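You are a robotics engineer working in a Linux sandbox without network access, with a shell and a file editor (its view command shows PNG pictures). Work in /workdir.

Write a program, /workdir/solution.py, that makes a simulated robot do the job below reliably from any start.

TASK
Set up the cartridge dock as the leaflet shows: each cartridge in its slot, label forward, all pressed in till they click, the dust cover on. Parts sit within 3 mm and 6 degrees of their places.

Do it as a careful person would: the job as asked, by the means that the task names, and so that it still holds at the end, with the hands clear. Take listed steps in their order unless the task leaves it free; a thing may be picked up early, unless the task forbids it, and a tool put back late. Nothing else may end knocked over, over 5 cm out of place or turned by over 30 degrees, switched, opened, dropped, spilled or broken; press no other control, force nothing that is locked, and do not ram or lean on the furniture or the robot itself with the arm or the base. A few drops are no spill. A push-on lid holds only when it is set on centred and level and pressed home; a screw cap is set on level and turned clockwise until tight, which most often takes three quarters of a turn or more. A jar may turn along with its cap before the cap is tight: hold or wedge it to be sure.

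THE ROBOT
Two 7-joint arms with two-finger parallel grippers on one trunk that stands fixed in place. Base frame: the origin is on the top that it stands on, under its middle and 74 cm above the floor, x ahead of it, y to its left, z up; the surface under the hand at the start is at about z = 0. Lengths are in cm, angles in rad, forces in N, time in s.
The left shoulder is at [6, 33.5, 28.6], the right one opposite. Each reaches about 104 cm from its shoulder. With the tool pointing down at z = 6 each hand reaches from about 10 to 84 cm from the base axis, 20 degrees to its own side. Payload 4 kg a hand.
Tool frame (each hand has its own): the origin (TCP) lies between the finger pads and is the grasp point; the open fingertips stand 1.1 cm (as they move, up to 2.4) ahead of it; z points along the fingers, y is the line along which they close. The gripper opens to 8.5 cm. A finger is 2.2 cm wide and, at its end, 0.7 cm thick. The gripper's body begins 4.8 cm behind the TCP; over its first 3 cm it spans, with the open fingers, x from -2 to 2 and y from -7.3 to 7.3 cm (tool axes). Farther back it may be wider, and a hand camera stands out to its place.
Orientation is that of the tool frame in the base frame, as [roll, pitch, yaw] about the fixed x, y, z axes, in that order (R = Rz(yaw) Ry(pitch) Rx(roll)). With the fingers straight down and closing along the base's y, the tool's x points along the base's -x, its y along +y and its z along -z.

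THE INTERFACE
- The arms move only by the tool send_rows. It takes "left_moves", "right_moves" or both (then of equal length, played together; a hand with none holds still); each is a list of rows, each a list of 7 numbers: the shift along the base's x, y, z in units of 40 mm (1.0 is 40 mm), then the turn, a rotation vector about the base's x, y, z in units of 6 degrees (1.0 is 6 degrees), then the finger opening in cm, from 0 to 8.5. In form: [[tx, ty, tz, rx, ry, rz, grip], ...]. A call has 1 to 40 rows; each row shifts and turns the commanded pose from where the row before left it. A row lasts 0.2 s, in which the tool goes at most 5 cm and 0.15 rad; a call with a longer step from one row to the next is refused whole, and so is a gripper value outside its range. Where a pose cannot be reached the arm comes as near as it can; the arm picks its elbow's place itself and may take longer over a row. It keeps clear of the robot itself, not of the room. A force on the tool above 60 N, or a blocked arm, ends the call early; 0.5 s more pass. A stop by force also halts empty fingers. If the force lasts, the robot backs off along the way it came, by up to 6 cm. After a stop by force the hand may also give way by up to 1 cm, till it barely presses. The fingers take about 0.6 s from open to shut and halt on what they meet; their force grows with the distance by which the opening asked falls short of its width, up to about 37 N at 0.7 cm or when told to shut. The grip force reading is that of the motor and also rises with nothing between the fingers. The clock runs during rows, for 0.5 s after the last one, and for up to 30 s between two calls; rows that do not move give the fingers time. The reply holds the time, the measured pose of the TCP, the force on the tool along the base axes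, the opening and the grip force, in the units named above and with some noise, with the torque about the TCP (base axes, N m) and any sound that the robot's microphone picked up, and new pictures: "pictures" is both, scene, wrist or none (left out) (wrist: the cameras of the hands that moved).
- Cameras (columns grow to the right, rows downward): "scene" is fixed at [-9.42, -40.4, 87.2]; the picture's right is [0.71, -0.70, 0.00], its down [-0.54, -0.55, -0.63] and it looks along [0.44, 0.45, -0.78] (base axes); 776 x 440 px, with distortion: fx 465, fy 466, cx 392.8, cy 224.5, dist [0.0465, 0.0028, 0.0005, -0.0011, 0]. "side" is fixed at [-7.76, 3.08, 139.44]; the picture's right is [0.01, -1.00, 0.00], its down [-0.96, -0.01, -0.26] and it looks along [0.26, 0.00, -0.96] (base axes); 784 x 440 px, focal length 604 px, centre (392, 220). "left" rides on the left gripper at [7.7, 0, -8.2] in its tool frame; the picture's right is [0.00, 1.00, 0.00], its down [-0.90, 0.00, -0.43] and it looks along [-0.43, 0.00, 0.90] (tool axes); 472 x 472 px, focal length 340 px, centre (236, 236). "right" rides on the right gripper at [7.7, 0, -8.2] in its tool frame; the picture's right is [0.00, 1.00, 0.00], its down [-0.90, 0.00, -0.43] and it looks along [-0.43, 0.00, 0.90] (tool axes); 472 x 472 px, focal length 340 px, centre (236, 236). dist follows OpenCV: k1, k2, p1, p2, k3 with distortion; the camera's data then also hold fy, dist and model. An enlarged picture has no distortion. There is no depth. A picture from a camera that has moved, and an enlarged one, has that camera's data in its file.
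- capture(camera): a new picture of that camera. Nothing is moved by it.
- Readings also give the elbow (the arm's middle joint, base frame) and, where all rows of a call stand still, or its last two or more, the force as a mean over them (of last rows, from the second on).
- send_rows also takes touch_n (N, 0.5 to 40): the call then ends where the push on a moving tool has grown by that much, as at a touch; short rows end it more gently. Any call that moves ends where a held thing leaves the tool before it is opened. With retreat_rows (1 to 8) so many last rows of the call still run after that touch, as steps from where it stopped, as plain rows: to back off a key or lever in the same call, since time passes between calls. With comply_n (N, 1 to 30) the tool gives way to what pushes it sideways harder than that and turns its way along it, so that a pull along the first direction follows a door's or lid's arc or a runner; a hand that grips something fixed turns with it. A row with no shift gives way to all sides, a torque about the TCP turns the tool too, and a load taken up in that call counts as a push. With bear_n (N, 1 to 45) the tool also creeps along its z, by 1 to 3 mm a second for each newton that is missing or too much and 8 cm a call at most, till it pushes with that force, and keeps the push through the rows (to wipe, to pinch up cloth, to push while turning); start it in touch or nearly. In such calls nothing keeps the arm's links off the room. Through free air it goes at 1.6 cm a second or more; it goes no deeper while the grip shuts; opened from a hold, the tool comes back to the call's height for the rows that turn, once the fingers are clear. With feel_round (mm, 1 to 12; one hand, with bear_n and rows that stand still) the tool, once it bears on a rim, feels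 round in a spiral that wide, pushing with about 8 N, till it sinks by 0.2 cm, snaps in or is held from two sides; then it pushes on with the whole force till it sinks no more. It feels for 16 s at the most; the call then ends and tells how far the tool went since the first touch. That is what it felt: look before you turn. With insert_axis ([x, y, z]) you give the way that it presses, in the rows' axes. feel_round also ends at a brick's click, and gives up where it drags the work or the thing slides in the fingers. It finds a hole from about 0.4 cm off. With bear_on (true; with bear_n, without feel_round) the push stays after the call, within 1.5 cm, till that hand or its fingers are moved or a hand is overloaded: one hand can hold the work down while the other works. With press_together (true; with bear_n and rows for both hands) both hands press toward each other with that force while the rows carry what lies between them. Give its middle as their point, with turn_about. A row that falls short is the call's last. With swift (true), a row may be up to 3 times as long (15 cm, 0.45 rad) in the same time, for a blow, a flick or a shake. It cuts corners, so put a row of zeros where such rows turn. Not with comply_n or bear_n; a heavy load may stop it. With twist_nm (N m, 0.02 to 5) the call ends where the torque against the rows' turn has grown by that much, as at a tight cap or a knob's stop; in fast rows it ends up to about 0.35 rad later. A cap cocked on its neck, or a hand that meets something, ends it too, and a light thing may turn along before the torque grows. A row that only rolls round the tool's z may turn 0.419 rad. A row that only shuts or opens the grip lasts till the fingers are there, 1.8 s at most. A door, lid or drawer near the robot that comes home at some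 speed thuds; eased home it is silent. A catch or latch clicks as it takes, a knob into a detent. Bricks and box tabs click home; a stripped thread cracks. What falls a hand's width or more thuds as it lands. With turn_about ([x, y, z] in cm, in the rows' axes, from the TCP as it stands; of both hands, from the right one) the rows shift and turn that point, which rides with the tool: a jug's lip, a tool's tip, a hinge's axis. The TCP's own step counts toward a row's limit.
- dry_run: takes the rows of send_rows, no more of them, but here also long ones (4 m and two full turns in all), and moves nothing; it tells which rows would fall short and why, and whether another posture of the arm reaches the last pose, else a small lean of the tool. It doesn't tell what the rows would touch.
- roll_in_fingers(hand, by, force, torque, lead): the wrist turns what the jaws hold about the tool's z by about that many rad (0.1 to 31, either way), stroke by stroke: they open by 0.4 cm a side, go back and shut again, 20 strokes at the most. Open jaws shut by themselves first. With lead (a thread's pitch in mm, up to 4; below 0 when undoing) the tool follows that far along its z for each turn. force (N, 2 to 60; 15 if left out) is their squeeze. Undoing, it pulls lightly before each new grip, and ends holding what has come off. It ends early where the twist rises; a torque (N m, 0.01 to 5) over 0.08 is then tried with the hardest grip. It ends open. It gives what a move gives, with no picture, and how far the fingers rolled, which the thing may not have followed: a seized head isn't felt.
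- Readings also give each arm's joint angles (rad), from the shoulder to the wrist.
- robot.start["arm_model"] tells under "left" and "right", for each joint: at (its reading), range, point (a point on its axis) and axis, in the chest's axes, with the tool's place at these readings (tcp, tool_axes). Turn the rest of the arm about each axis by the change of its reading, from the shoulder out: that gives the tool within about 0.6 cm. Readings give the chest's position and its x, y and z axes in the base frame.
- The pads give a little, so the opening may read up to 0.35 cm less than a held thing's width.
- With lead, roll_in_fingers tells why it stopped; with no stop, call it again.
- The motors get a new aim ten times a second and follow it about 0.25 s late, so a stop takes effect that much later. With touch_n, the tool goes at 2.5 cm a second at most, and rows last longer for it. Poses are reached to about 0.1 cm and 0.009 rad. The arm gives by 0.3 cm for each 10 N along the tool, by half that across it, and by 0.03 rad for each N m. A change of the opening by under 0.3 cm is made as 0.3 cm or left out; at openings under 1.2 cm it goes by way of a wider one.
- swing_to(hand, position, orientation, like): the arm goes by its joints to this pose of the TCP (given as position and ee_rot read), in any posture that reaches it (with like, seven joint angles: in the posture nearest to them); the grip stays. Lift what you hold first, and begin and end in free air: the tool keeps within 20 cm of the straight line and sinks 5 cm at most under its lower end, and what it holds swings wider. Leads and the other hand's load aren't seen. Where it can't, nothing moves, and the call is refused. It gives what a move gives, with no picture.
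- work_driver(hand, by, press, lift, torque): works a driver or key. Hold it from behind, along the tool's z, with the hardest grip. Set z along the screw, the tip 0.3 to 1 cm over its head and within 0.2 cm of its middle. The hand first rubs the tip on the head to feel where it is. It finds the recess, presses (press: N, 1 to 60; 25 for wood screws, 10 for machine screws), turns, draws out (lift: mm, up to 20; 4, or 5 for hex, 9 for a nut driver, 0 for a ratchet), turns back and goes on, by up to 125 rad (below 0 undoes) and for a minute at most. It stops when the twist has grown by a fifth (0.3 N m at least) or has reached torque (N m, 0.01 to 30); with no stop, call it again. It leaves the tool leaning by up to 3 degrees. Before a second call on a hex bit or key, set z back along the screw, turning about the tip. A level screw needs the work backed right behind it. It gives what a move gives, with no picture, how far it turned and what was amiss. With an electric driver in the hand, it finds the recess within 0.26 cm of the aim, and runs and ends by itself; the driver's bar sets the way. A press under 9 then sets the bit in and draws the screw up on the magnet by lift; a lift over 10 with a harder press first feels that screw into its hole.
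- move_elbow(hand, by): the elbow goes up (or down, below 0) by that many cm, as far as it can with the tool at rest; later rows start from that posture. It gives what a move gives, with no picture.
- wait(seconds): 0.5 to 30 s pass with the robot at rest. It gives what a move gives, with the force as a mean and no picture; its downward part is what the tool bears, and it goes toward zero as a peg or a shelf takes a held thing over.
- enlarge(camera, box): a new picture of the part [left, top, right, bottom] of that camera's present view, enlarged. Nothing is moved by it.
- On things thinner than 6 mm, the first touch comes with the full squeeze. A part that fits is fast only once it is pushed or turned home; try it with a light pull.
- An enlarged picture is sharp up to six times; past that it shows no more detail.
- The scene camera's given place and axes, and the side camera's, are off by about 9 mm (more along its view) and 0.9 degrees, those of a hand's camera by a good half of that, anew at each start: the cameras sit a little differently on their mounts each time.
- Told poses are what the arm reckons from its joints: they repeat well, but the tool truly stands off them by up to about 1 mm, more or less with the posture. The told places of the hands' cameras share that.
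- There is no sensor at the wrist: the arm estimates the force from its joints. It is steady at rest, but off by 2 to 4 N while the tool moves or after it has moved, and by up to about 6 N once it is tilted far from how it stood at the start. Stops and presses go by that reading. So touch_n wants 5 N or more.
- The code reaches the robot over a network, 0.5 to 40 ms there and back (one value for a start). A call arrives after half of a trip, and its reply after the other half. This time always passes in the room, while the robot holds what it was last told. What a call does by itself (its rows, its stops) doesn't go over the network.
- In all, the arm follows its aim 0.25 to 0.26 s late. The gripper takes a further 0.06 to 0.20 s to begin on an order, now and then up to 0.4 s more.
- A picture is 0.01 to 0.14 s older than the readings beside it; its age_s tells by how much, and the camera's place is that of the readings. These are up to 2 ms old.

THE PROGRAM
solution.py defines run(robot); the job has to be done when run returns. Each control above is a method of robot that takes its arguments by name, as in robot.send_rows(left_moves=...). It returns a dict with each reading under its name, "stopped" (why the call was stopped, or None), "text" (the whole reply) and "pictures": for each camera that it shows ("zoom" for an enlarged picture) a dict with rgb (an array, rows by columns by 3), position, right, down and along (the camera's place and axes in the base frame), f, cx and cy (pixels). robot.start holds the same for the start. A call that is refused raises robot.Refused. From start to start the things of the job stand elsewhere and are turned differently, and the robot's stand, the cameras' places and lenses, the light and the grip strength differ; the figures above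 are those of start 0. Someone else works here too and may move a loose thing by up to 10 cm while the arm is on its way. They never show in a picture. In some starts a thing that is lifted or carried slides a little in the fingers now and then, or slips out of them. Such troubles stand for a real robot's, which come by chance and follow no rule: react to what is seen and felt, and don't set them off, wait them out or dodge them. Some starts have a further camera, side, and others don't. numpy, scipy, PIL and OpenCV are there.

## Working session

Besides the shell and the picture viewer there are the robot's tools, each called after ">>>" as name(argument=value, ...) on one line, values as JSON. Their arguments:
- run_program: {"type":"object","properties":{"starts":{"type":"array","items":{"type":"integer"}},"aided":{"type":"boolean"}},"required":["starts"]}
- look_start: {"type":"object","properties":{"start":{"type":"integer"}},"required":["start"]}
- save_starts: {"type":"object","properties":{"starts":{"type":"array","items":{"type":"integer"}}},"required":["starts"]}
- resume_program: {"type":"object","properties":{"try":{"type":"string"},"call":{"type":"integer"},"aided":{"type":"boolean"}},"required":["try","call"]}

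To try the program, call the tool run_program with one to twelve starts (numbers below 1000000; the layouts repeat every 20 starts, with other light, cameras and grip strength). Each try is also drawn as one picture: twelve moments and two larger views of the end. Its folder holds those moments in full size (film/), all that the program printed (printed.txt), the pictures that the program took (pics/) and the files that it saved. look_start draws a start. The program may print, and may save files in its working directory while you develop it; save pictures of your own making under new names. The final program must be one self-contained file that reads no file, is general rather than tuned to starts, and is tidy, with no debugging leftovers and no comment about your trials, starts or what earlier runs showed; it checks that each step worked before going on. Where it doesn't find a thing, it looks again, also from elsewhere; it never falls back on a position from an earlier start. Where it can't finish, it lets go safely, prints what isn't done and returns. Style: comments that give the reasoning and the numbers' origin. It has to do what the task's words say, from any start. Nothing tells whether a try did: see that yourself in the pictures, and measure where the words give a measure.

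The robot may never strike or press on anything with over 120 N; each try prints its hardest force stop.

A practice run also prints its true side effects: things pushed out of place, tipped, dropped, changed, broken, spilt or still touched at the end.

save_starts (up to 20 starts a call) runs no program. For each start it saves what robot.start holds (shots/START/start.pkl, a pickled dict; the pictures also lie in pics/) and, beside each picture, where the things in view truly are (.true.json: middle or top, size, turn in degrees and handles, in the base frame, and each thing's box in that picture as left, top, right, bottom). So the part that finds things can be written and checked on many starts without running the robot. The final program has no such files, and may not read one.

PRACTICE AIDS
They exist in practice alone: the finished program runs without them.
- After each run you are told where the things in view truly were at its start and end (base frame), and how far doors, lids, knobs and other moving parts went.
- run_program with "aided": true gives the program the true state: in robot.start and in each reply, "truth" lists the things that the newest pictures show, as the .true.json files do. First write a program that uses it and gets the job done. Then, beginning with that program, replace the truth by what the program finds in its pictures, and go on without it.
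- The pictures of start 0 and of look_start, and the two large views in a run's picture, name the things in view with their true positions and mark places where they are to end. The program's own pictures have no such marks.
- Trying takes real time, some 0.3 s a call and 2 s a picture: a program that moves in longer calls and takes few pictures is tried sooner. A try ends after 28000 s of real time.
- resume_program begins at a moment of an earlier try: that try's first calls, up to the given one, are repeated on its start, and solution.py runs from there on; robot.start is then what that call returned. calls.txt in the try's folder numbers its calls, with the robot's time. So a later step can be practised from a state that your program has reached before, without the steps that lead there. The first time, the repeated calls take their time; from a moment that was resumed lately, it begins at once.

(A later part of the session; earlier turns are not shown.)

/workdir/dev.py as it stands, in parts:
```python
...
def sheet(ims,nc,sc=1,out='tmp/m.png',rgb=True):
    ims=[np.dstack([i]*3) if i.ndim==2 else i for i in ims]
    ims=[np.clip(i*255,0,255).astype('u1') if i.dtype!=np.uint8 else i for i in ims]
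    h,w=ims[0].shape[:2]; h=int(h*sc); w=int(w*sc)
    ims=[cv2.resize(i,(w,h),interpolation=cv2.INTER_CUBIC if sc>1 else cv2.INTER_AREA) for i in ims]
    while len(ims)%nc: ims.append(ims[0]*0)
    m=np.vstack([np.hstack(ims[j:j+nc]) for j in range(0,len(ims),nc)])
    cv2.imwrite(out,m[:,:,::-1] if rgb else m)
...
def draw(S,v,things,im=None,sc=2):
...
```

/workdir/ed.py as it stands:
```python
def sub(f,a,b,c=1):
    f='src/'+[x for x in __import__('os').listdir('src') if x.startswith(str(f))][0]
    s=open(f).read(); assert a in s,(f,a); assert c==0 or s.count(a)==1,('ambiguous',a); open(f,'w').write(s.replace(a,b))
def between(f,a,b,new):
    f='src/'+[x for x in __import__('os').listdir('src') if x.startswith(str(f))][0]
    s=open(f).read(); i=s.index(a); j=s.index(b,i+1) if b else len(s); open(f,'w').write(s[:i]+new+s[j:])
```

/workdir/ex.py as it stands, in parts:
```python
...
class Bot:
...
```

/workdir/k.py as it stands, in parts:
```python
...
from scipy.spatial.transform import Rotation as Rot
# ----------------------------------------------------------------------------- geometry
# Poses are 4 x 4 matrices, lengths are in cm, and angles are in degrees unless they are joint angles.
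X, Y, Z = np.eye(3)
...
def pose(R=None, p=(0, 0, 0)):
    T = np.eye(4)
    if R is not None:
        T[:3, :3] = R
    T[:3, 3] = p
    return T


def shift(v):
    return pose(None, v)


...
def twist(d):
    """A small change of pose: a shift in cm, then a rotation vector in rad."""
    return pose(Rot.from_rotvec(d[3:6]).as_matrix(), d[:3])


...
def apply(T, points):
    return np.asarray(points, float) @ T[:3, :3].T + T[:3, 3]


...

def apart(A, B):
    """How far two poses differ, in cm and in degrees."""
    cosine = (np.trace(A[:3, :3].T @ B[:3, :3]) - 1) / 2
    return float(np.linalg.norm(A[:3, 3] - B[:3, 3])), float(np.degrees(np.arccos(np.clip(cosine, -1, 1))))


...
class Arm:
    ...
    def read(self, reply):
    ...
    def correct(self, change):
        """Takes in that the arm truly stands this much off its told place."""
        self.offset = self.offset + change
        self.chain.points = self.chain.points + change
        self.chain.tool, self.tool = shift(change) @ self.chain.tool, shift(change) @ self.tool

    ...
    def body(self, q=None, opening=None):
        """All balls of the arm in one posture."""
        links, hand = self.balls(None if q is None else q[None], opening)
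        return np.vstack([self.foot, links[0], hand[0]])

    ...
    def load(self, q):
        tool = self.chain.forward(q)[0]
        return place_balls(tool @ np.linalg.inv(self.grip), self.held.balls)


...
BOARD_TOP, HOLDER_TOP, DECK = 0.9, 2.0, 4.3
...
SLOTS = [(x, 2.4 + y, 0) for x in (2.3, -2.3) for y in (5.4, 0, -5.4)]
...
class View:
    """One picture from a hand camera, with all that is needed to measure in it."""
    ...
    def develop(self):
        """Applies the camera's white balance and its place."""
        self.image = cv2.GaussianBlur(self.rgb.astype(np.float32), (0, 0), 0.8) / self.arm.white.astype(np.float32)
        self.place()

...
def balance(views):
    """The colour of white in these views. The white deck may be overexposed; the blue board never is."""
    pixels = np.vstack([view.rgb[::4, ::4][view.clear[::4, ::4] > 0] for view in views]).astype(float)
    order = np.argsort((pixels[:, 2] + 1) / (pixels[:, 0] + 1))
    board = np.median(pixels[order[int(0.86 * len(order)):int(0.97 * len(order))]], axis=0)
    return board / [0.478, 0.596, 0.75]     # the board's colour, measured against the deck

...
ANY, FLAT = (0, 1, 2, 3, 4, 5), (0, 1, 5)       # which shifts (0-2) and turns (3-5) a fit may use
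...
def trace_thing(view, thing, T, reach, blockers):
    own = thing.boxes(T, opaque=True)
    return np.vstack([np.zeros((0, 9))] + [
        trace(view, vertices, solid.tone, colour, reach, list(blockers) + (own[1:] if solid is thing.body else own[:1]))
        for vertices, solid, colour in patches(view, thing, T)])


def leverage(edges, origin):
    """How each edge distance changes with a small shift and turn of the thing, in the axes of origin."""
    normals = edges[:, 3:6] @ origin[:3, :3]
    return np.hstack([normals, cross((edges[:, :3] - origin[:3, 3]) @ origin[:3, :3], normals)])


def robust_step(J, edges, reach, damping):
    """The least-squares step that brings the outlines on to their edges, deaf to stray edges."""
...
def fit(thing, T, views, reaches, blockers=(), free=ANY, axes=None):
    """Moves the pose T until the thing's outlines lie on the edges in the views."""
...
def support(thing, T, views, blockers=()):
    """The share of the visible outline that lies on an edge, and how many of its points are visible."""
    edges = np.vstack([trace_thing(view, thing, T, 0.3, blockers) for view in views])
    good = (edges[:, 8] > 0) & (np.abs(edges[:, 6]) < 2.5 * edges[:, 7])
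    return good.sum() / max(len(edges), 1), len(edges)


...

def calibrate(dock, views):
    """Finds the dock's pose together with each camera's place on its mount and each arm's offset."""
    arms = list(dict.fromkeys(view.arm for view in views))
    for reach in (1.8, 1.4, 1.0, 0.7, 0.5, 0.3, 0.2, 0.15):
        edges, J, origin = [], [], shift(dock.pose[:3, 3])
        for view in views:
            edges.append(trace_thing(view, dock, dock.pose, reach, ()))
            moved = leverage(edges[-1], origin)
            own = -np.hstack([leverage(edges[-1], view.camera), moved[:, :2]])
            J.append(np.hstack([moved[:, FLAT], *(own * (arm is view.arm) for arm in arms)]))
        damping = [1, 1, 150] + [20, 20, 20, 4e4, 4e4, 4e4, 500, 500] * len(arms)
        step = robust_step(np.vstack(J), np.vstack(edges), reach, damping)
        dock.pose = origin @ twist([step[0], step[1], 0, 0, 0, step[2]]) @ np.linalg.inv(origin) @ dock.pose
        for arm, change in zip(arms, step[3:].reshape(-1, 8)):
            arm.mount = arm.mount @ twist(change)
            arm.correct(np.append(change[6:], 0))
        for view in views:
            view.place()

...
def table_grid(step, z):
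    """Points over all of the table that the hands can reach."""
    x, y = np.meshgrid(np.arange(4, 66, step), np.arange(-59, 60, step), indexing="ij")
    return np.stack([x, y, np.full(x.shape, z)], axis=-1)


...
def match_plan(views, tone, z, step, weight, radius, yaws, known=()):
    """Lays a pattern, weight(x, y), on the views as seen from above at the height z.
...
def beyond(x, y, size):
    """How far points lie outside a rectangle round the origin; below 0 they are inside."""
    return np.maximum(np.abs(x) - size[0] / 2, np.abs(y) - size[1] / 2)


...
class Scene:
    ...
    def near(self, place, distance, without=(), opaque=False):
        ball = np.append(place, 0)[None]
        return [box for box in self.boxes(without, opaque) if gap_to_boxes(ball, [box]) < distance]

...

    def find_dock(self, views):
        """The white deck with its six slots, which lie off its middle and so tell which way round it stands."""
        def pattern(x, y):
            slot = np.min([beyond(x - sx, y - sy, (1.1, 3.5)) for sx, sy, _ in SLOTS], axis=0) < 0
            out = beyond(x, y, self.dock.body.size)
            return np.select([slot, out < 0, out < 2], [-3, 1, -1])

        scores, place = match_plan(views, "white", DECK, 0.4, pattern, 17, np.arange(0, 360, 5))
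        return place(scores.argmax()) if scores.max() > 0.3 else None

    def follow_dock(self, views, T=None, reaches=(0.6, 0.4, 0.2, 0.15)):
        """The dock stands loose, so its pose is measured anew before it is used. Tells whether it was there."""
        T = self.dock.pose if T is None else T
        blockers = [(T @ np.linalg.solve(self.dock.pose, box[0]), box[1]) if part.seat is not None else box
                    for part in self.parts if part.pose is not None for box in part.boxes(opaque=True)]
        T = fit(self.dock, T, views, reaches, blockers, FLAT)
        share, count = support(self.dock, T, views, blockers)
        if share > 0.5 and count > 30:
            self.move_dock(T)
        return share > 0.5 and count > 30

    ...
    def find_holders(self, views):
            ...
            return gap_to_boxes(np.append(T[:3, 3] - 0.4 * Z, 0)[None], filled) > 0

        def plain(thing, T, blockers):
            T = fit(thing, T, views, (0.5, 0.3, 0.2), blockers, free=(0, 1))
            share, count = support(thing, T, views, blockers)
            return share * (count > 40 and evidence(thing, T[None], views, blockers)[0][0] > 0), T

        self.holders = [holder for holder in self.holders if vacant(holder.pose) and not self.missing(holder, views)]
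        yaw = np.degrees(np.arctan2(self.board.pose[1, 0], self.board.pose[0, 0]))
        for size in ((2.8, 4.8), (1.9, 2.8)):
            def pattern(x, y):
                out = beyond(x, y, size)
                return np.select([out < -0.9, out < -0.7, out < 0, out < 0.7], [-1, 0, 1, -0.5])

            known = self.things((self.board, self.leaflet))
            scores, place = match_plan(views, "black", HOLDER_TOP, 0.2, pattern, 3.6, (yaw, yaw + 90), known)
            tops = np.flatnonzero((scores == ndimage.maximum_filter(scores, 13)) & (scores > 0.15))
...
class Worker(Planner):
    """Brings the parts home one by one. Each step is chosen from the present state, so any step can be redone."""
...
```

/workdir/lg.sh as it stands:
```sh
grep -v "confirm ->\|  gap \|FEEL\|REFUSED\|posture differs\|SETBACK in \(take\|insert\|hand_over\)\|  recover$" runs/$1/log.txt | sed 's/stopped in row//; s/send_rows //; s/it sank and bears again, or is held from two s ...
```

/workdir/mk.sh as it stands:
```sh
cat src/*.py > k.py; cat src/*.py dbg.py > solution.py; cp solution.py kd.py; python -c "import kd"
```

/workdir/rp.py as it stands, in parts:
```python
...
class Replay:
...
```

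```bash
cd /workdir; echo == 62; sh lg.sh 019_start62 170 | head -48; echo == 69;  sh lg.sh 019_start69 170 | head -30
```

```text
== 62
   0    0.0 c   0  get_bearings
   0    0.0 c   0    survey
  51   83.9 c  14  dock err [-0.56, 0.45] yaw 0.0/-90.0 [[0.49, -0.5, 0.0], [-0.49, 0.5, 0.0]] 4 unfound ['purple', 'green', 'blue', 'dust cover'] leaflet True
  51   83.9 c  14  locate purple
  69  121.1 c  19  locate -> true [26.4, 34.8, 1.7] t90 err [1.45, -1.26, -0.16] t0.6 y1.1
  69  121.1 c  19  locate green
  90  155.0 c  24  locate -> true [50.1, 35.1, 1.3] t73 err [1.34, -1.26, 0.0] t10.3 y-1.8
  90  155.0 c  24  locate red
 108  181.4 c  30  locate -> true [18.3, 14.5, 1.7] t90 err [-0.3, -1.53, 0.19] t0.2 y0.1
 109  187.6 c  31  take right purple w5.6 play1.2 tilt7 area0.52
 114  195.7 c  31      SETBACK in confirm the purple is not where it was true [26.4, 34.8, 1.7] t90 err [1.45, -1.26, -0.16] t0.6 y1.1
Setback: the purple is not where it was.
 116  198.0 c  31  locate purple
 127  216.4 c  34  locate -> true [26.4, 34.8, 1.7] t90 err [1.56, -1.28, -0.01] t3.0 y1.0
 127  216.4 c  34  locate green
 166  281.4 c  44  locate -> true [50.1, 35.1, 1.3] t73 err [1.4, -1.23, 0.05] t2.7 y1.9
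 166  281.4 c  44  locate red
 204  349.9 c  57  locate -> true [18.3, 14.5, 1.7] t90 err [-0.55, 0.39, 0.29] t2.0 y-0.0
 204  349.9 c  57  locate blue
 222  372.8 c  61    survey
 257  435.7 c  70    survey
 314  531.5 c  87    SETBACK in locate the blue was not found none
 314  531.5 c  87  locate dust cover
 398  667.9 c 106    SETBACK in locate the dust cover was not found none
 398  667.9 c 106  locate purple
 416  692.5 c 112  locate -> true [26.4, 34.8, 1.7] t90 err [1.56, -1.26, -0.1] t2.6 y0.9
 416  692.5 c 112  locate green
 437  728.8 c 120  locate -> true [50.1, 35.1, 1.3] t73 err [1.32, -1.22, 0.02] t9.7 y-1.5
 437  728.8 c 120  locate red
 455  757.8 c 129  locate -> true [18.3, 14.5, 1.7] t90 err [-0.3, -1.53, 0.17] t0.3 y0.1
 456  765.8 c 129  take right purple w5.6 play1.2 tilt8 area0.34
 461  774.0 c 130      SETBACK in confirm the purple is not where it was true [26.4, 34.8, 1.7] t90 err [-0.44, -1.55, -0.3] t-0.4 y-0.3
Setback: the purple is not where it was.
 463  776.2 c 130  locate purple
 474  794.8 c 133  locate -> true [26.4, 34.8, 1.7] t90 err [1.52, -1.25, -0.04] t3.6 y0.9
 475  801.8 c 133  take right purple w4.2 play1.2 tilt4 area0.48
 481  810.6 c 133      SETBACK in confirm the purple is not where it was true [26.4, 34.8, 1.7] t90 err [1.52, -1.25, -0.04] t3.6 y0.9
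Setback: the purple is not where it was.
 483  812.8 c 133  locate purple
 495  831.9 c 136  locate -> true [26.4, 34.8, 1.7] t90 err [1.54, -1.27, -0.02] t3.1 y1.0
 496  838.0 c 136  take right purple w4.2 play1.2 tilt3 area0.53
 506  852.1 c 137    !! touch [-0.0, -1.0, 3.0] 5.45 
Setback: the right hand met something 0.9 cm before its goal.
 508  855.1 c 137  locate purple
 520  874.2 c 140  locate -> true [28.5, 37.0, 1.7] t90 err [1.54, -1.28, -0.12] t6.3 y0.9
 520  874.2 c 140  take left purple w4.2 play1.2 tilt9 area0.48
 527  885.2 c 140      SETBACK in confirm the purple is not where it was true [28.5, 37.0, 1.7] t90 err [1.53, -1.29, -0.03] t4.9 y1.1
Setback: the purple is not where it was.
== 69
   0    0.0 c   0  get_bearings
   0    0.0 c   0    survey
  49   76.0 c  13  dock err [0.0, -0.02] yaw -0.0/-90.0 [[0.0, 0.01, 0.0], [-0.0, -0.01, 0.0]] 7 unfound [] leaflet True
  49   76.0 c  13  locate purple
  58   99.2 c  15  locate -> true [14.9, 7.1, 1.3] t81 err [0.01, -0.05, 0.06] t-0.3 y0.2
  59  105.8 c  16  take right purple w4.2 play1.2 tilt12 area0.62
  72  125.3 c  19  set_down right
  72  125.3 c  19    SETBACK in set_down there is no place to set the purple down true [14.9, 7.1, 9.4] t81 err [0.02, -0.13, -0.02] t0.4 y0.5
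Setback: there is no place to set the purple down.
  73  129.2 c  21  set_down right
  73  129.2 c  21    SETBACK in set_down there is no place to set the purple down true [14.9, 7.1, 9.4] t81 err [0.04, -0.15, -0.06] t0.4 y0.5
Setback: there is no place to set the purple down.
  74  133.1 c  21  set_down right
  74  133.1 c  22    SETBACK in set_down there is no place to set the purple down true [14.9, 7.1, 9.4] t81 err [0.04, -0.15, -0.06] t0.4 y0.5
Setback: there is no place to set the purple down.
  75  134.7 c  22  set_down right
  75  134.7 c  22    SETBACK in set_down there is no place to set the purple down true [14.9, 7.1, 9.4] t81 err [0.04, -0.15, -0.06] t0.4 y0.5
Setback: there is no place to set the purple down.
  76  136.3 c  22  set_down right
  76  136.3 c  22    SETBACK in set_down there is no place to set the purple down true [14.9, 7.1, 9.4] t81 err [0.04, -0.15, -0.06] t0.4 y0.5
Setback: there is no place to set the purple down.
  77  137.9 c  22  set_down right
  77  137.9 c  22    SETBACK in set_down there is no place to set the purple down true [14.9, 7.1, 9.4] t81 err [0.04, -0.15, -0.06] t0.4 y0.5
Setback: there is no place to set the purple down.
  78  139.5 c  22  set_down right
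  78  139.5 c  22    SETBACK in set_down there is no place to set the purple down true [14.9, 7.1, 9.4] t81 err [0.04, -0.15, -0.06] t0.4 y0.5
Setback: there is no place to set the purple down.
  79  141.1 c  22  set_down right
  79  141.1 c  22    SETBACK in set_down there is no place to set the purple down true [14.9, 7.1, 9.4] t81 err [0.04, -0.15, -0.06] t0.4 y0.5
Setback: there is no place to set the purple down.
```

```bash
cd /workdir; for s in 61:link 68:link 67:knob 65:dust; do echo == $s; sh lg.sh 019_start${s%:*} 150 | sed -n "/locate ${s#*:}/,\$p" | head -19; done; echo == 66;  sh lg.sh 019_start66 150 | sed -n '/locate dust/,$p' | head -50
```

```text
== 61:link
 679 1124.1 c  74  locate link stick
 689 1138.0 c  74  locate -> true [22.0, 3.0, 3.2] t0 err [-0.03, 0.05, -0.04] t0.4 y0.2
 689 1138.0 c  75  take left link stick w0.9 play1.2 tilt0 area0.91
 701 1154.7 c  75  insert left
 703 1156.8 c  75    CHAOS drop link stick [29.4 -1.1 14.3]
 704 1158.9 c  75    !! None heard: thud [0.0, 0.0, 0.0] 2.87 proud 8.35
Setback: the link stick slipped out of the left hand.
 705 1162.0 c  75  locate link stick
 725 1189.4 c  76  locate -> true [26.1, -2.1, 1.4] t90 err [-0.06, -0.01, -0.05] t2.6 y0.4
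Setback: there is no room for the fingers round the link stick.
 726 1191.5 c  76  locate link stick
 735 1201.8 c  77  locate -> true [26.1, -2.1, 1.4] t90 err [-0.05, -0.01, -0.06] t2.7 y0.4
Setback: there is no room for the fingers round the link stick.
 736 1203.9 c  77  locate link stick
 745 1213.5 c  78  locate -> true [26.1, -2.1, 1.4] t90 err [-0.03, -0.02, -0.11] t1.4 y0.2
Setback: there is no room for the fingers round the link stick.
 746 1215.6 c  78  locate link stick
 756 1227.8 c  79  locate -> true [26.1, -2.1, 1.4] t90 err [-0.07, -0.06, 0.04] t1.9 y-0.2
Setback: there is no room for the fingers round the link stick.
== 68:link
 610 1013.3 c  58  locate link stick
 620 1030.0 c  59  locate -> true [22.0, 3.0, 3.2] t0 err [0.0, -0.01, -0.07] t1.1 y0.3
 620 1030.0 c  59  take left link stick w0.9 play1.2 tilt1 area0.91
 632 1048.5 c  59  insert left
 634 1050.9 c  59    CHAOS drop link stick [32.2 -2.7 14.5]
Setback: the link stick slipped out of the left hand.
 636 1055.6 c  59  locate link stick
 659 1093.2 c  61  locate -> true [32.0, 0.0, 5.2] t90 err [-0.07, 0.0, -0.06] t0.3 y51.4
Setback: there is no room for the fingers round the link stick.
 660 1095.4 c  61  locate link stick
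 669 1105.6 c  62  locate -> true [32.0, 0.0, 5.2] t90 err [-0.06, -0.03, -0.1] t0.8 y-70.3
Setback: there is no room for the fingers round the link stick.
 670 1107.8 c  62  locate link stick
 679 1117.5 c  62  locate -> true [32.0, 0.0, 5.2] t90 err [-0.06, -0.03, -0.09] t0.7 y-78.8
Setback: there is no room for the fingers round the link stick.
 680 1119.7 c  63  locate link stick
 689 1129.9 c  63  locate -> true [32.0, 0.0, 5.2] t90 err [-0.06, -0.02, -0.11] t-0.2 y15.0
Setback: there is no room for the fingers round the link stick.
 690 1132.1 c  63  locate link stick
== 67:knob
 601  991.4 c  52  locate knob
 613 1009.8 c  53  locate -> true [16.8, -26.1, 1.4] t24 err [-0.06, -0.06, 0.01] t-0.7 y0.0
 615 1024.4 c  62  take left knob w2.7 play1.2 tilt12 area0.62
 629 1043.9 c  62  insert left
 634 1050.2 c  62    CHAOS drop knob [30.7 -5.2 12.7]
Setback: the knob slipped out of the left hand.
 636 1054.9 c  62  locate knob
 659 1095.9 c  65  locate -> true [25.7, -8.6, 2.3] t90 err [13.8, 12.88, 1.89] t-31.4 y0.0
Setback: there is no room for the fingers round the knob.
 660 1098.3 c  65  locate knob
 669 1110.9 c  66  locate -> true [25.7, -8.6, 2.3] t90 err [14.3, 13.06, 1.8] t-0.8 y0.0
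Setback: there is no room for the fingers round the knob.
 670 1113.3 c  66  locate knob
 703 1163.1 c  69  locate -> true [25.7, -8.6, 2.3] t90 err [8.94, 11.76, 2.37] t-7.6 y0.0
Setback: there is no room for the fingers round the knob.
 704 1165.6 c  69  locate knob
 713 1175.6 c  70  locate -> true [25.7, -8.6, 2.3] t90 err [8.99, 11.06, 1.56] t-24.0 y0.0
Setback: there is no room for the fingers round the knob.
 714 1177.8 c  70  locate knob
== 65:dust
 811 1307.4 c  84  locate dust cover
 820 1318.5 c  85  locate -> true [41.0, 30.5, 4.3] t0 err [-0.07, 0.05, 0.03] t0.1 y-0.1
 820 1318.5 c  85  take left dust cover w1.4 play1.2 tilt0 area0.65
 832 1335.3 c  85  insert left
 834 1337.6 c  86    CHAOS drop dust cover [38.6 21.  21. ]
Setback: the dust cover slipped out of the left hand.
 836 1342.3 c  86  check_dock
 846 1355.8 c  86  locate dust cover
 898 1437.2 c  97    survey
 921 1471.6 c  99    survey
 964 1529.3 c 102    SETBACK in locate the dust cover was not found none
Setback: the dust cover was not found.
 965 1533.5 c 102  check_dock
 975 1552.7 c 102  locate dust cover
 975 1552.7 c 102    survey
1042 1664.0 c 112  locate -> true [47.9, 18.0, 4.1] t157 err [-12.18, -6.09, 1.34] t-142.0 y-1.5
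Setback: there is no room for the fingers round the dust cover.
1043 1666.5 c 112  check_dock
1052 1678.4 c 113  locate dust cover
== 66
1155 1969.8 c 129  locate dust cover
1164 1980.8 c 129  locate -> true [34.3, 39.2, 4.3] t0 err [0.04, -0.17, -0.12] t1.0 y0.1
1164 1980.8 c 129  take left dust cover w1.4 play1.2 tilt1 area0.65
1176 1997.8 c 130  insert left
1180 2002.7 c 130    CHAOS drop dust cover [35.5 15.6 18.4]
Setback: the dust cover slipped out of the left hand.
1182 2007.7 c 130  check_dock
1192 2019.8 c 130  locate dust cover
1208 2043.4 c 133  locate -> true [33.5, 19.4, 7.8] t27 err [-0.12, -0.04, -0.06] t0.6 y0.2
1208 2043.4 c 134  take left dust cover w1.4 play1.2 tilt13 area0.64
1220 2062.7 c 134  insert left
1228 2074.2 c 135      measure_grip -> slid [0.09 0.21]  true [35.7, 10.1, 15.7] t1 err [0.02, 0.03, 0.02] t-0.7 y-0.4 =>  [0.02, 0.06, -0.07] t-0.7 y
1235 2085.8 c 135    press left
1236 2087.4 c 135      !! touch [-2.0, -0.0, 2.0] 1.4 proud 0.50
1237 2098.5 c 135      !! sank [-1.0, -2.0, 2.0] 1.4 proud 0.16
1238 2100.1 c 135      !! touch [-2.0, -2.0, 1.0] 1.4 proud 0.16
1240 2103.0 c 135      let_go off dock [0.19 0.51]
1240 2103.0 c 135  check_dock
1250 2116.0 c 135    SETBACK in check_dock the dust cover is not in its place 
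Setback: the dust cover is not in its place.
1251 2117.7 c 135  check_dock
1260 2129.3 c 136    SETBACK in check_dock the yellow is not in its place 
Setback: the yellow is not in its place.
1261 2130.9 c 136  locate yellow
1282 2159.8 c 137    survey
1308 2199.6 c 139    survey
1352 2261.4 c 141    SETBACK in locate the yellow was not found none
Setback: the yellow was not found.
1353 2264.4 c 141  locate yellow
1353 2264.4 c 141    survey
1379 2305.6 c 142    survey
1424 2367.8 c 144    SETBACK in locate the yellow was not found none
Setback: the yellow was not found.
1425 2370.7 c 144  locate yellow
1425 2370.7 c 144    survey
1451 2408.2 c 146    survey
1496 2470.2 c 148    SETBACK in locate the yellow was not found none
Setback: the yellow was not found.
1497 2473.1 c 148  locate yellow
1497 2473.1 c 148    survey
1523 2510.4 c 149    survey
1568 2572.6 c 151    SETBACK in locate the yellow was not found none
Setback: the yellow was not found.
1569 2575.6 c 151  locate yellow
1569 2575.6 c 151    survey
1595 2613.0 c 153    survey
1640 2675.1 c 155    SETBACK in locate the yellow was not found none
Setback: the yellow was not found.
1641 2678.1 c 155  locate yellow
1641 2678.1 c 155    survey
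```

```bash
cd /workdir; cat rp.py; cat > cal.py <<'E'
# replays get_bearings up to the calibration and keeps its raw views
from ex import *
import os
def grab(run):
    f=f'runs/{run}/cal.pkl'
    if os.path.exists(f): return pickle.load(open(f,'rb'))
    t=rp.Replay(run); out=[]; last=t.start
    for n,k,o in t.tape[:56]:
        if isinstance(o,str): continue
        if 'left_position' in o and n!='capture': last=o
        if n=='capture': out.append((k['camera'],{a:b for a,b in last.items() if a not in('pictures','truth','text')},o['pictures'][k['camera']]))
    dock=[x for n,k,o in t.tape[:56] if not isinstance(o,str) for x in (lambda tr:tr['things'] if isinstance(tr,dict) else tr)(o.get('truth') or []) if x['name']=='cartridge dock'][0]
    d=(dict(t.start,pictures={}),out[:14],dock); pickle.dump(d,open(f,'wb')); return d
def setup(S,run):
    st,out,dock=grab(run); w=S.Worker(Bot(st)); V=[]
    for cam,o,p in out:
        for a in w.arms: a.read(o)
        V.append(S.View(dict(p,rgb=cv2.imdecode(p['rgb'],1)),w.left if cam=='left' else w.right))
    for a in w.arms: a.white=S.balance([v for v in V[:8] if v.arm is a])
    for v in V: v.develop()
    return w,V,dock
if __name__=='__main__':
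    import k as S
    w,V,dock=setup(S,sys.argv[1]); sc=w.scene
    sc.dock.pose=sc.find_dock(V[:8]); print(sc.dock.pose[:3,3],dock['centre'],[a.white for a in w.arms])
    pre=[draw(S,v,[(sc.dock,sc.dock.pose)],sc=1) for v in V[8:]]
    S.calibrate(sc.dock,V)
    for a in w.arms: print(a.name,a.offset,a.mount[:3,3],np.degrees(Rot.from_matrix(a.mount[:3,:3]).as_rotvec()),[np.round(S.support(sc.dock,sc.dock.pose,[v]),2).tolist() for v in V if v.arm is a])
    sheet(pre+[draw(S,v,[(sc.dock,sc.dock.pose)],sc=1) for v in V[8:]],6,.6)
E
python cal.py 019_start62
```

```text
from dev import *
import kd as S, io, sys
class Stop(BaseException): pass
class Replay:
    class Refused(Exception): pass
    def __init__(s,run,upto=None):
        f=open(f'runs/{run}/tape.pkl','rb'); s.start=pickle.load(f); s.tape=[]; s.i=0; s.upto=upto
        if isinstance(s.start,tuple): s.start,s.tape=s.start
        while True:
            try: s.tape.append(pickle.load(f))
            except Exception: break
    def __getattr__(s,name):
        def f(**k):
            if s.i>=len(s.tape) or s.i==s.upto: raise Stop()
            n,k0,o=s.tape[s.i]; s.i+=1
            if n!=name: print('diverged at',s.i,n,name); raise Stop()
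            if isinstance(o,str): raise s.Refused(o)
            return dict(o,pictures={n:dict(p,rgb=cv2.imdecode(p['rgb'],1)) for n,p in o['pictures'].items()})
        return f
def replay(run,upto=None,cls=None,out=None):
    cls=cls or S.Dbg; cls.out=out or io.StringIO(); w=cls(Replay(run,upto))
    try: w.work(); w.finish()
    except Stop: pass
    return w
[34.8  8.2  4.3] [36.0, 8.0, 3.2] [array([311.715, 276.846, 270.667]), array([261.506, 229.866, 218.667])]
left [ 0.485 -0.503  0.   ] [-0.388 -0.678 -1.148] [0.377 0.57  0.692] [[0.0, 0.0], [0.87, 335.0], [0.8, 347.0], [0.96, 284.0], [0.95, 346.0], [0.32, 409.0], [0.11, 357.0]]
right [-0.487  0.502  0.   ] [0.042 0.301 0.651] [-0.11   0.21  -0.019] [[0.0, 0.0], [0.0, 0.0], [0.68, 38.0], [0.98, 171.0], [0.96, 331.0], [0.85, 413.0], [0.97, 350.0]]
```

View /workdir/tmp/m.png

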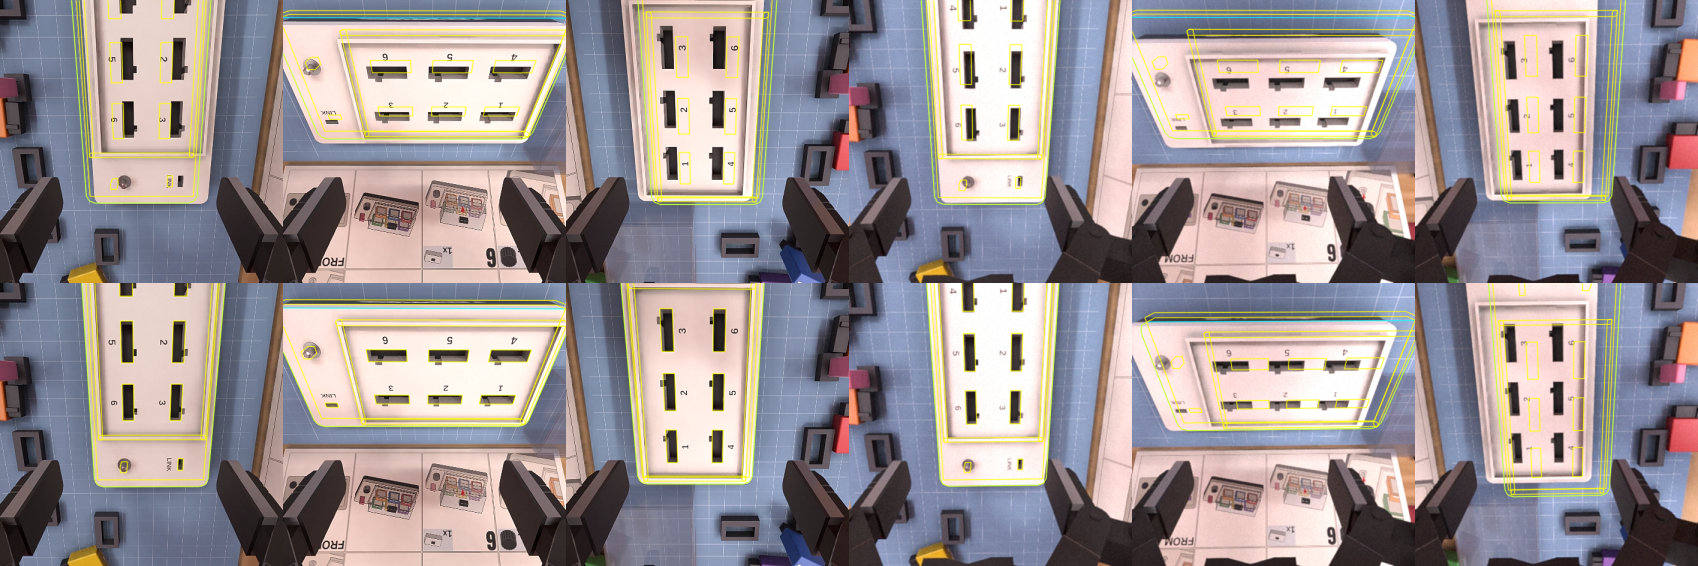

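```bash
cd /workdir; python - <<'E'
from ed import *
between(55,'def calibrate',None,'''def calibrate(dock, views, sightings):
    """Finds the dock's pose together with each camera's place on its mount and each arm's offset.

    Views from opposite sides may at first disagree by 3 cm. So the first round starts from the sightings:
    for each view, the pose at which it alone shows the dock.
    """
    arms = list(dict.fromkeys(view.arm for view in views))
    for reach, tolerance in ((0.3, 8), (0.7, 0.7), (0.5, 0.5), (0.3, 0.3), (0.2, 0.2), (0.15, 0.15)):
        edges, J, origin = [], [], shift(dock.pose[:3, 3])
        for view, T in sightings.items():
            found = trace_thing(view, dock, T, reach, ())
            found[:, :3] = apply(dock.pose @ np.linalg.inv(T), found[:, :3])
            found[:, 6] = ((found[:, :3] - view.eye) * found[:, 3:6]).sum(axis=1)
            moved = leverage(found, origin)
            own = -np.hstack([leverage(found, view.camera), moved[:, :2]])
            edges.append(found)
            J.append(np.hstack([moved[:, FLAT], *(own * (arm is view.arm) for arm in arms)]))
        damping = [1, 1, 150] + [20, 20, 20, 4e4, 4e4, 4e4, 500, 500] * len(arms)
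        step = robust_step(np.vstack(J), np.vstack(edges), tolerance, damping)
        dock.pose = origin @ twist([step[0], step[1], 0, 0, 0, step[2]]) @ np.linalg.inv(origin) @ dock.pose
        for arm, change in zip(arms, step[3:].reshape(-1, 8)):
            arm.mount = arm.mount @ twist(change)
            arm.correct(np.append(change[6:], 0))
        for view in views:
            view.place()
        sightings = dict.fromkeys(views, dock.pose)
''')
between(60,'    def find_dock','    def follow_dock','''    def find_dock(self, views, near=None):
        """The white deck with its six slots, which lie off its middle and so tell which way round it stands."""
        def pattern(x, y):
            slot = np.min([beyond(x - sx, y - sy, (1.1, 3.5)) for sx, sy, _ in SLOTS], axis=0) < 0
            out = beyond(x, y, self.dock.body.size)
            return np.select([slot, out < 0, out < 2], [-3, 1, -1])

        yaws = np.arange(0, 360, 5) if near is None else [yaw_of(near)]
        scores, place = match_plan(views, "white", DECK, 0.4, pattern, 17, yaws)
        if near is not None:
            scores *= np.linalg.norm(table_grid(0.4, DECK) - near[:3, 3], axis=-1) < 4.5
        return place(scores.argmax()) if scores.max() > 0.3 else None

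    def sight_dock(self, views, near):
        """For each view that shows the dock well: the pose at which it does."""
        sightings = {}
        for view in views:
            if (T := self.find_dock([view], near)) is not None:
                T = fit(self.dock, T, [view], (1.2, 0.9, 0.6, 0.4, 0.3))
                if support(self.dock, T, [view])[0] > 0.6:
                    sightings[view] = T
        return sightings

''')
sub(60,'yaw = np.degrees(np.arctan2(self.board.pose[1, 0], self.board.pose[0, 0]))','yaw = yaw_of(self.board.pose)')
sub(10,'def apart(A, B)','''def yaw_of(T):
    return float(np.degrees(np.arctan2(T[1, 0], T[0, 0])))


def apart(A, B)''')
sub(10,'# ----------------------------------------------------------------------------- geometry','\n# ----------------------------------------------------------------------------- geometry')
E
sh mk.sh; cat > cal2.py <<'E'
from cal import *
import k as S, multiprocessing as mp
def one(a):
    run,noise=a
    try: w,V,dock=setup(S,run)
    except Exception as e: return run+' ERR '+str(e)
    sc=w.scene; rng=np.random.default_rng(abs(hash(run))%1000)
    for a in w.arms: a.mount=S.twist(noise*rng.normal(0,1,6)*[.35,.35,.35,.006,.006,.006])
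    for v in V: v.place()
    T=sc.dock.pose=sc.find_dock(V[:8])
    if T is None: return run+' no dock'
    sg=sc.sight_dock(V,T)
    S.calibrate(sc.dock,V,sg)
    return f"{run} n{noise} sighted {''.join('x' if v in sg else '.' for v in V)} err {(sc.dock.pose[:2,3]-dock['centre'][:2]).round(2)} off {w.left.offset[:2].round(2)} mount {[np.linalg.norm(a.mount[:3,3]).round(1).item() for a in w.arms]} sup {min(S.support(sc.dock,sc.dock.pose,[v])[0] for v in V[8:]):.2f}"
if __name__=='__main__':
    runs=[f.split('/')[1] for f in sorted(glob.glob('runs/01[5-9]*/tape.pkl'))]
    with mp.Pool(2) as p:
        R=p.map(one,[(r,int(sys.argv[1])) for r in runs],1)
    print('\n'.join(R))
E
export OMP_NUM_THREADS=1 OPENBLAS_NUM_THREADS=1; time python cal2.py 0
```

```text
015_start21 n0 sighted ..xx.xxxxxxxxx err [-0.04 -0.02] off [ 0.05 -0.03] mount [0.2, 0.8] sup 0.86
015_start22 n0 sighted ..xx...xxxxxxx err [0.02 0.  ] off [0.01 0.07] mount [1.4, 1.3] sup 0.85
015_start23 n0 sighted ..xx...xxxxxxx err [-0.    0.01] off [-0.01 -0.04] mount [0.5, 0.3] sup 0.86
015_start25 n0 sighted .xxx...xxxxxxx err [-0.05 -0.06] off [ 0.   -0.08] mount [0.3, 1.3] sup 0.86
015_start26 n0 sighted ..xx...xxxxxxx err [-0.08 -0.01] off [ 0.06 -0.05] mount [0.2, 0.6] sup 0.86
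015_start27 n0 sighted ..xx...xxxxxxx err [ 0.02 -0.  ] off [-0.07 -0.05] mount [0.9, 0.5] sup 0.86
015_start29 n0 sighted ..xx...xxxxxxx err [-0.03 -0.08] off [-0.05 -0.04] mount [0.1, 0.4] sup 0.75
015_start30 n0 sighted ..xx...xxxxxxx err [-0.09  0.04] off [-0.1  -0.05] mount [0.3, 0.9] sup 0.85
016_start28 n0 sighted ..xx...xxxxxxx err [-0.03  0.02] off [ 0.04 -0.  ] mount [0.5, 0.5] sup 0.86
016_start31 n0 sighted ..xx...xxxxxxx err [-0.05  0.05] off [0.   0.07] mount [1.0, 0.2] sup 0.85
016_start32 n0 sighted ..xx...xxxxxxx err [0.03 0.03] off [0.06 0.  ] mount [0.9, 0.8] sup 0.87
016_start33 n0 sighted ..xx...xxxxxxx err [0.01 0.08] off [ 0.13 -0.06] mount [2.2, 1.2] sup 0.77
016_start34 n0 sighted ..xx...xxxxxxx err [ 0.02 -0.01] off [0.03 0.1 ] mount [1.1, 0.7] sup 0.85
016_start35 n0 sighted ..xx...xxxxxxx err [0.05 0.02] off [0.01 0.06] mount [0.7, 0.9] sup 0.85
016_start36 n0 sighted ..xxxxxxxxxxxx err [-0.04  0.  ] off [ 0.04 -0.05] mount [0.3, 0.8] sup 0.86
016_start37 n0 sighted ..xx...xxxxxxx err [ 0.01 -0.01] off [0.09 0.04] mount [0.9, 1.1] sup 0.75
016_start38 n0 sighted ..xx...xxxxxxx err [-0.08  0.03] off [-0.01 -0.07] mount [0.8, 0.8] sup 0.86
016_start39 n0 sighted .xxx...xxxxxxx err [-0.02 -0.06] off [0.04 0.02] mount [0.6, 0.7] sup 0.85
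017_start22 n0 sighted ..xx...xxxxxxx err [ 0.01 -0.01] off [0.   0.07] mount [1.4, 1.3] sup 0.86
017_start40 n0 sighted ..xx...xxxxxxx err [0.02 0.  ] off [0.05 0.04] mount [0.2, 0.8] sup 0.85
017_start41 n0 sighted ..xx...xxxxxxx err [-0.03 -0.  ] off [ 0.03 -0.02] mount [1.1, 0.7] sup 0.75
017_start43 n0 sighted ..xx...xxxxxxx err [0.   0.03] off [-0.03 -0.06] mount [1.5, 0.3] sup 0.85
017_start44 n0 sighted ..xx.xxxxxxxxx err [ 0.02 -0.1 ] off [0.09 0.06] mount [0.3, 1.4] sup 0.85
017_start45 n0 sighted ..xx...xxxxxxx err [0.   0.01] off [ 0.   -0.09] mount [1.0, 0.7] sup 0.86
017_start46 n0 sighted ..xx...xxxxxxx err [-0.05  0.04] off [-0.09 -0.03] mount [1.4, 1.4] sup 0.86
017_start47 n0 sighted ..xx...xxxxxxx err [ 0.11 -0.07] off [-0.01  0.06] mount [0.1, 0.6] sup 0.86
017_start50 n0 sighted ..xx...xxxxxxx err [0.04 0.04] off [0.   0.09] mount [1.6, 0.8] sup 0.86
017_start52 n0 sighted ..xx...xxxxxxx err [-0.02  0.05] off [-0.01 -0.05] mount [0.7, 0.4] sup 0.85
019_start41 n0 sighted ..xx...xxxxxxx err [-0.04 -0.01] off [ 0.03 -0.02] mount [1.1, 0.7] sup 0.74
019_start61 n0 sighted ..xx...xxxxxxx err [-0.02  0.02] off [0.08 0.01] mount [0.5, 0.4] sup 0.86
019_start62 n0 sighted .xxx...xxxxxxx err [-0.03  0.03] off [-0.04 -0.08] mount [1.3, 0.7] sup 0.85
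019_start63 n0 sighted ..xx...xxxxxxx err [ 0.04 -0.  ] off [0.01 0.05] mount [0.3, 1.4] sup 0.86
019_start64 n0 sighted ...xxxxxxxxxxx err [-0.01  0.03] off [0.05 0.01] mount [0.7, 0.7] sup 0.86
019_start65 n0 sighted ..xx...xxxxxxx err [-0.07  0.08] off [ 0.02 -0.05] mount [0.7, 0.9] sup 0.85
019_start66 n0 sighted ..xx...xxxxxxx err [-0.05 -0.03] off [ 0.08 -0.08] mount [0.4, 0.4] sup 0.85
019_start67 n0 sighted ..xx...xxxxxxx err [-0.02 -0.03] off [ 0.06 -0.02] mount [0.7, 1.1] sup 0.87
019_start68 n0 sighted ..xx...xxxxxxx err [ 0.03 -0.  ] off [-0.04  0.03] mount [0.6, 0.8] sup 0.86
019_start69 n0 sighted ..xx...xxxxxxx err [ 0.   -0.02] off [0.   0.01] mount [0.5, 0.2] sup 0.86
real	0m25.310s
user	0m47.107s
sys	0m1.956s
```

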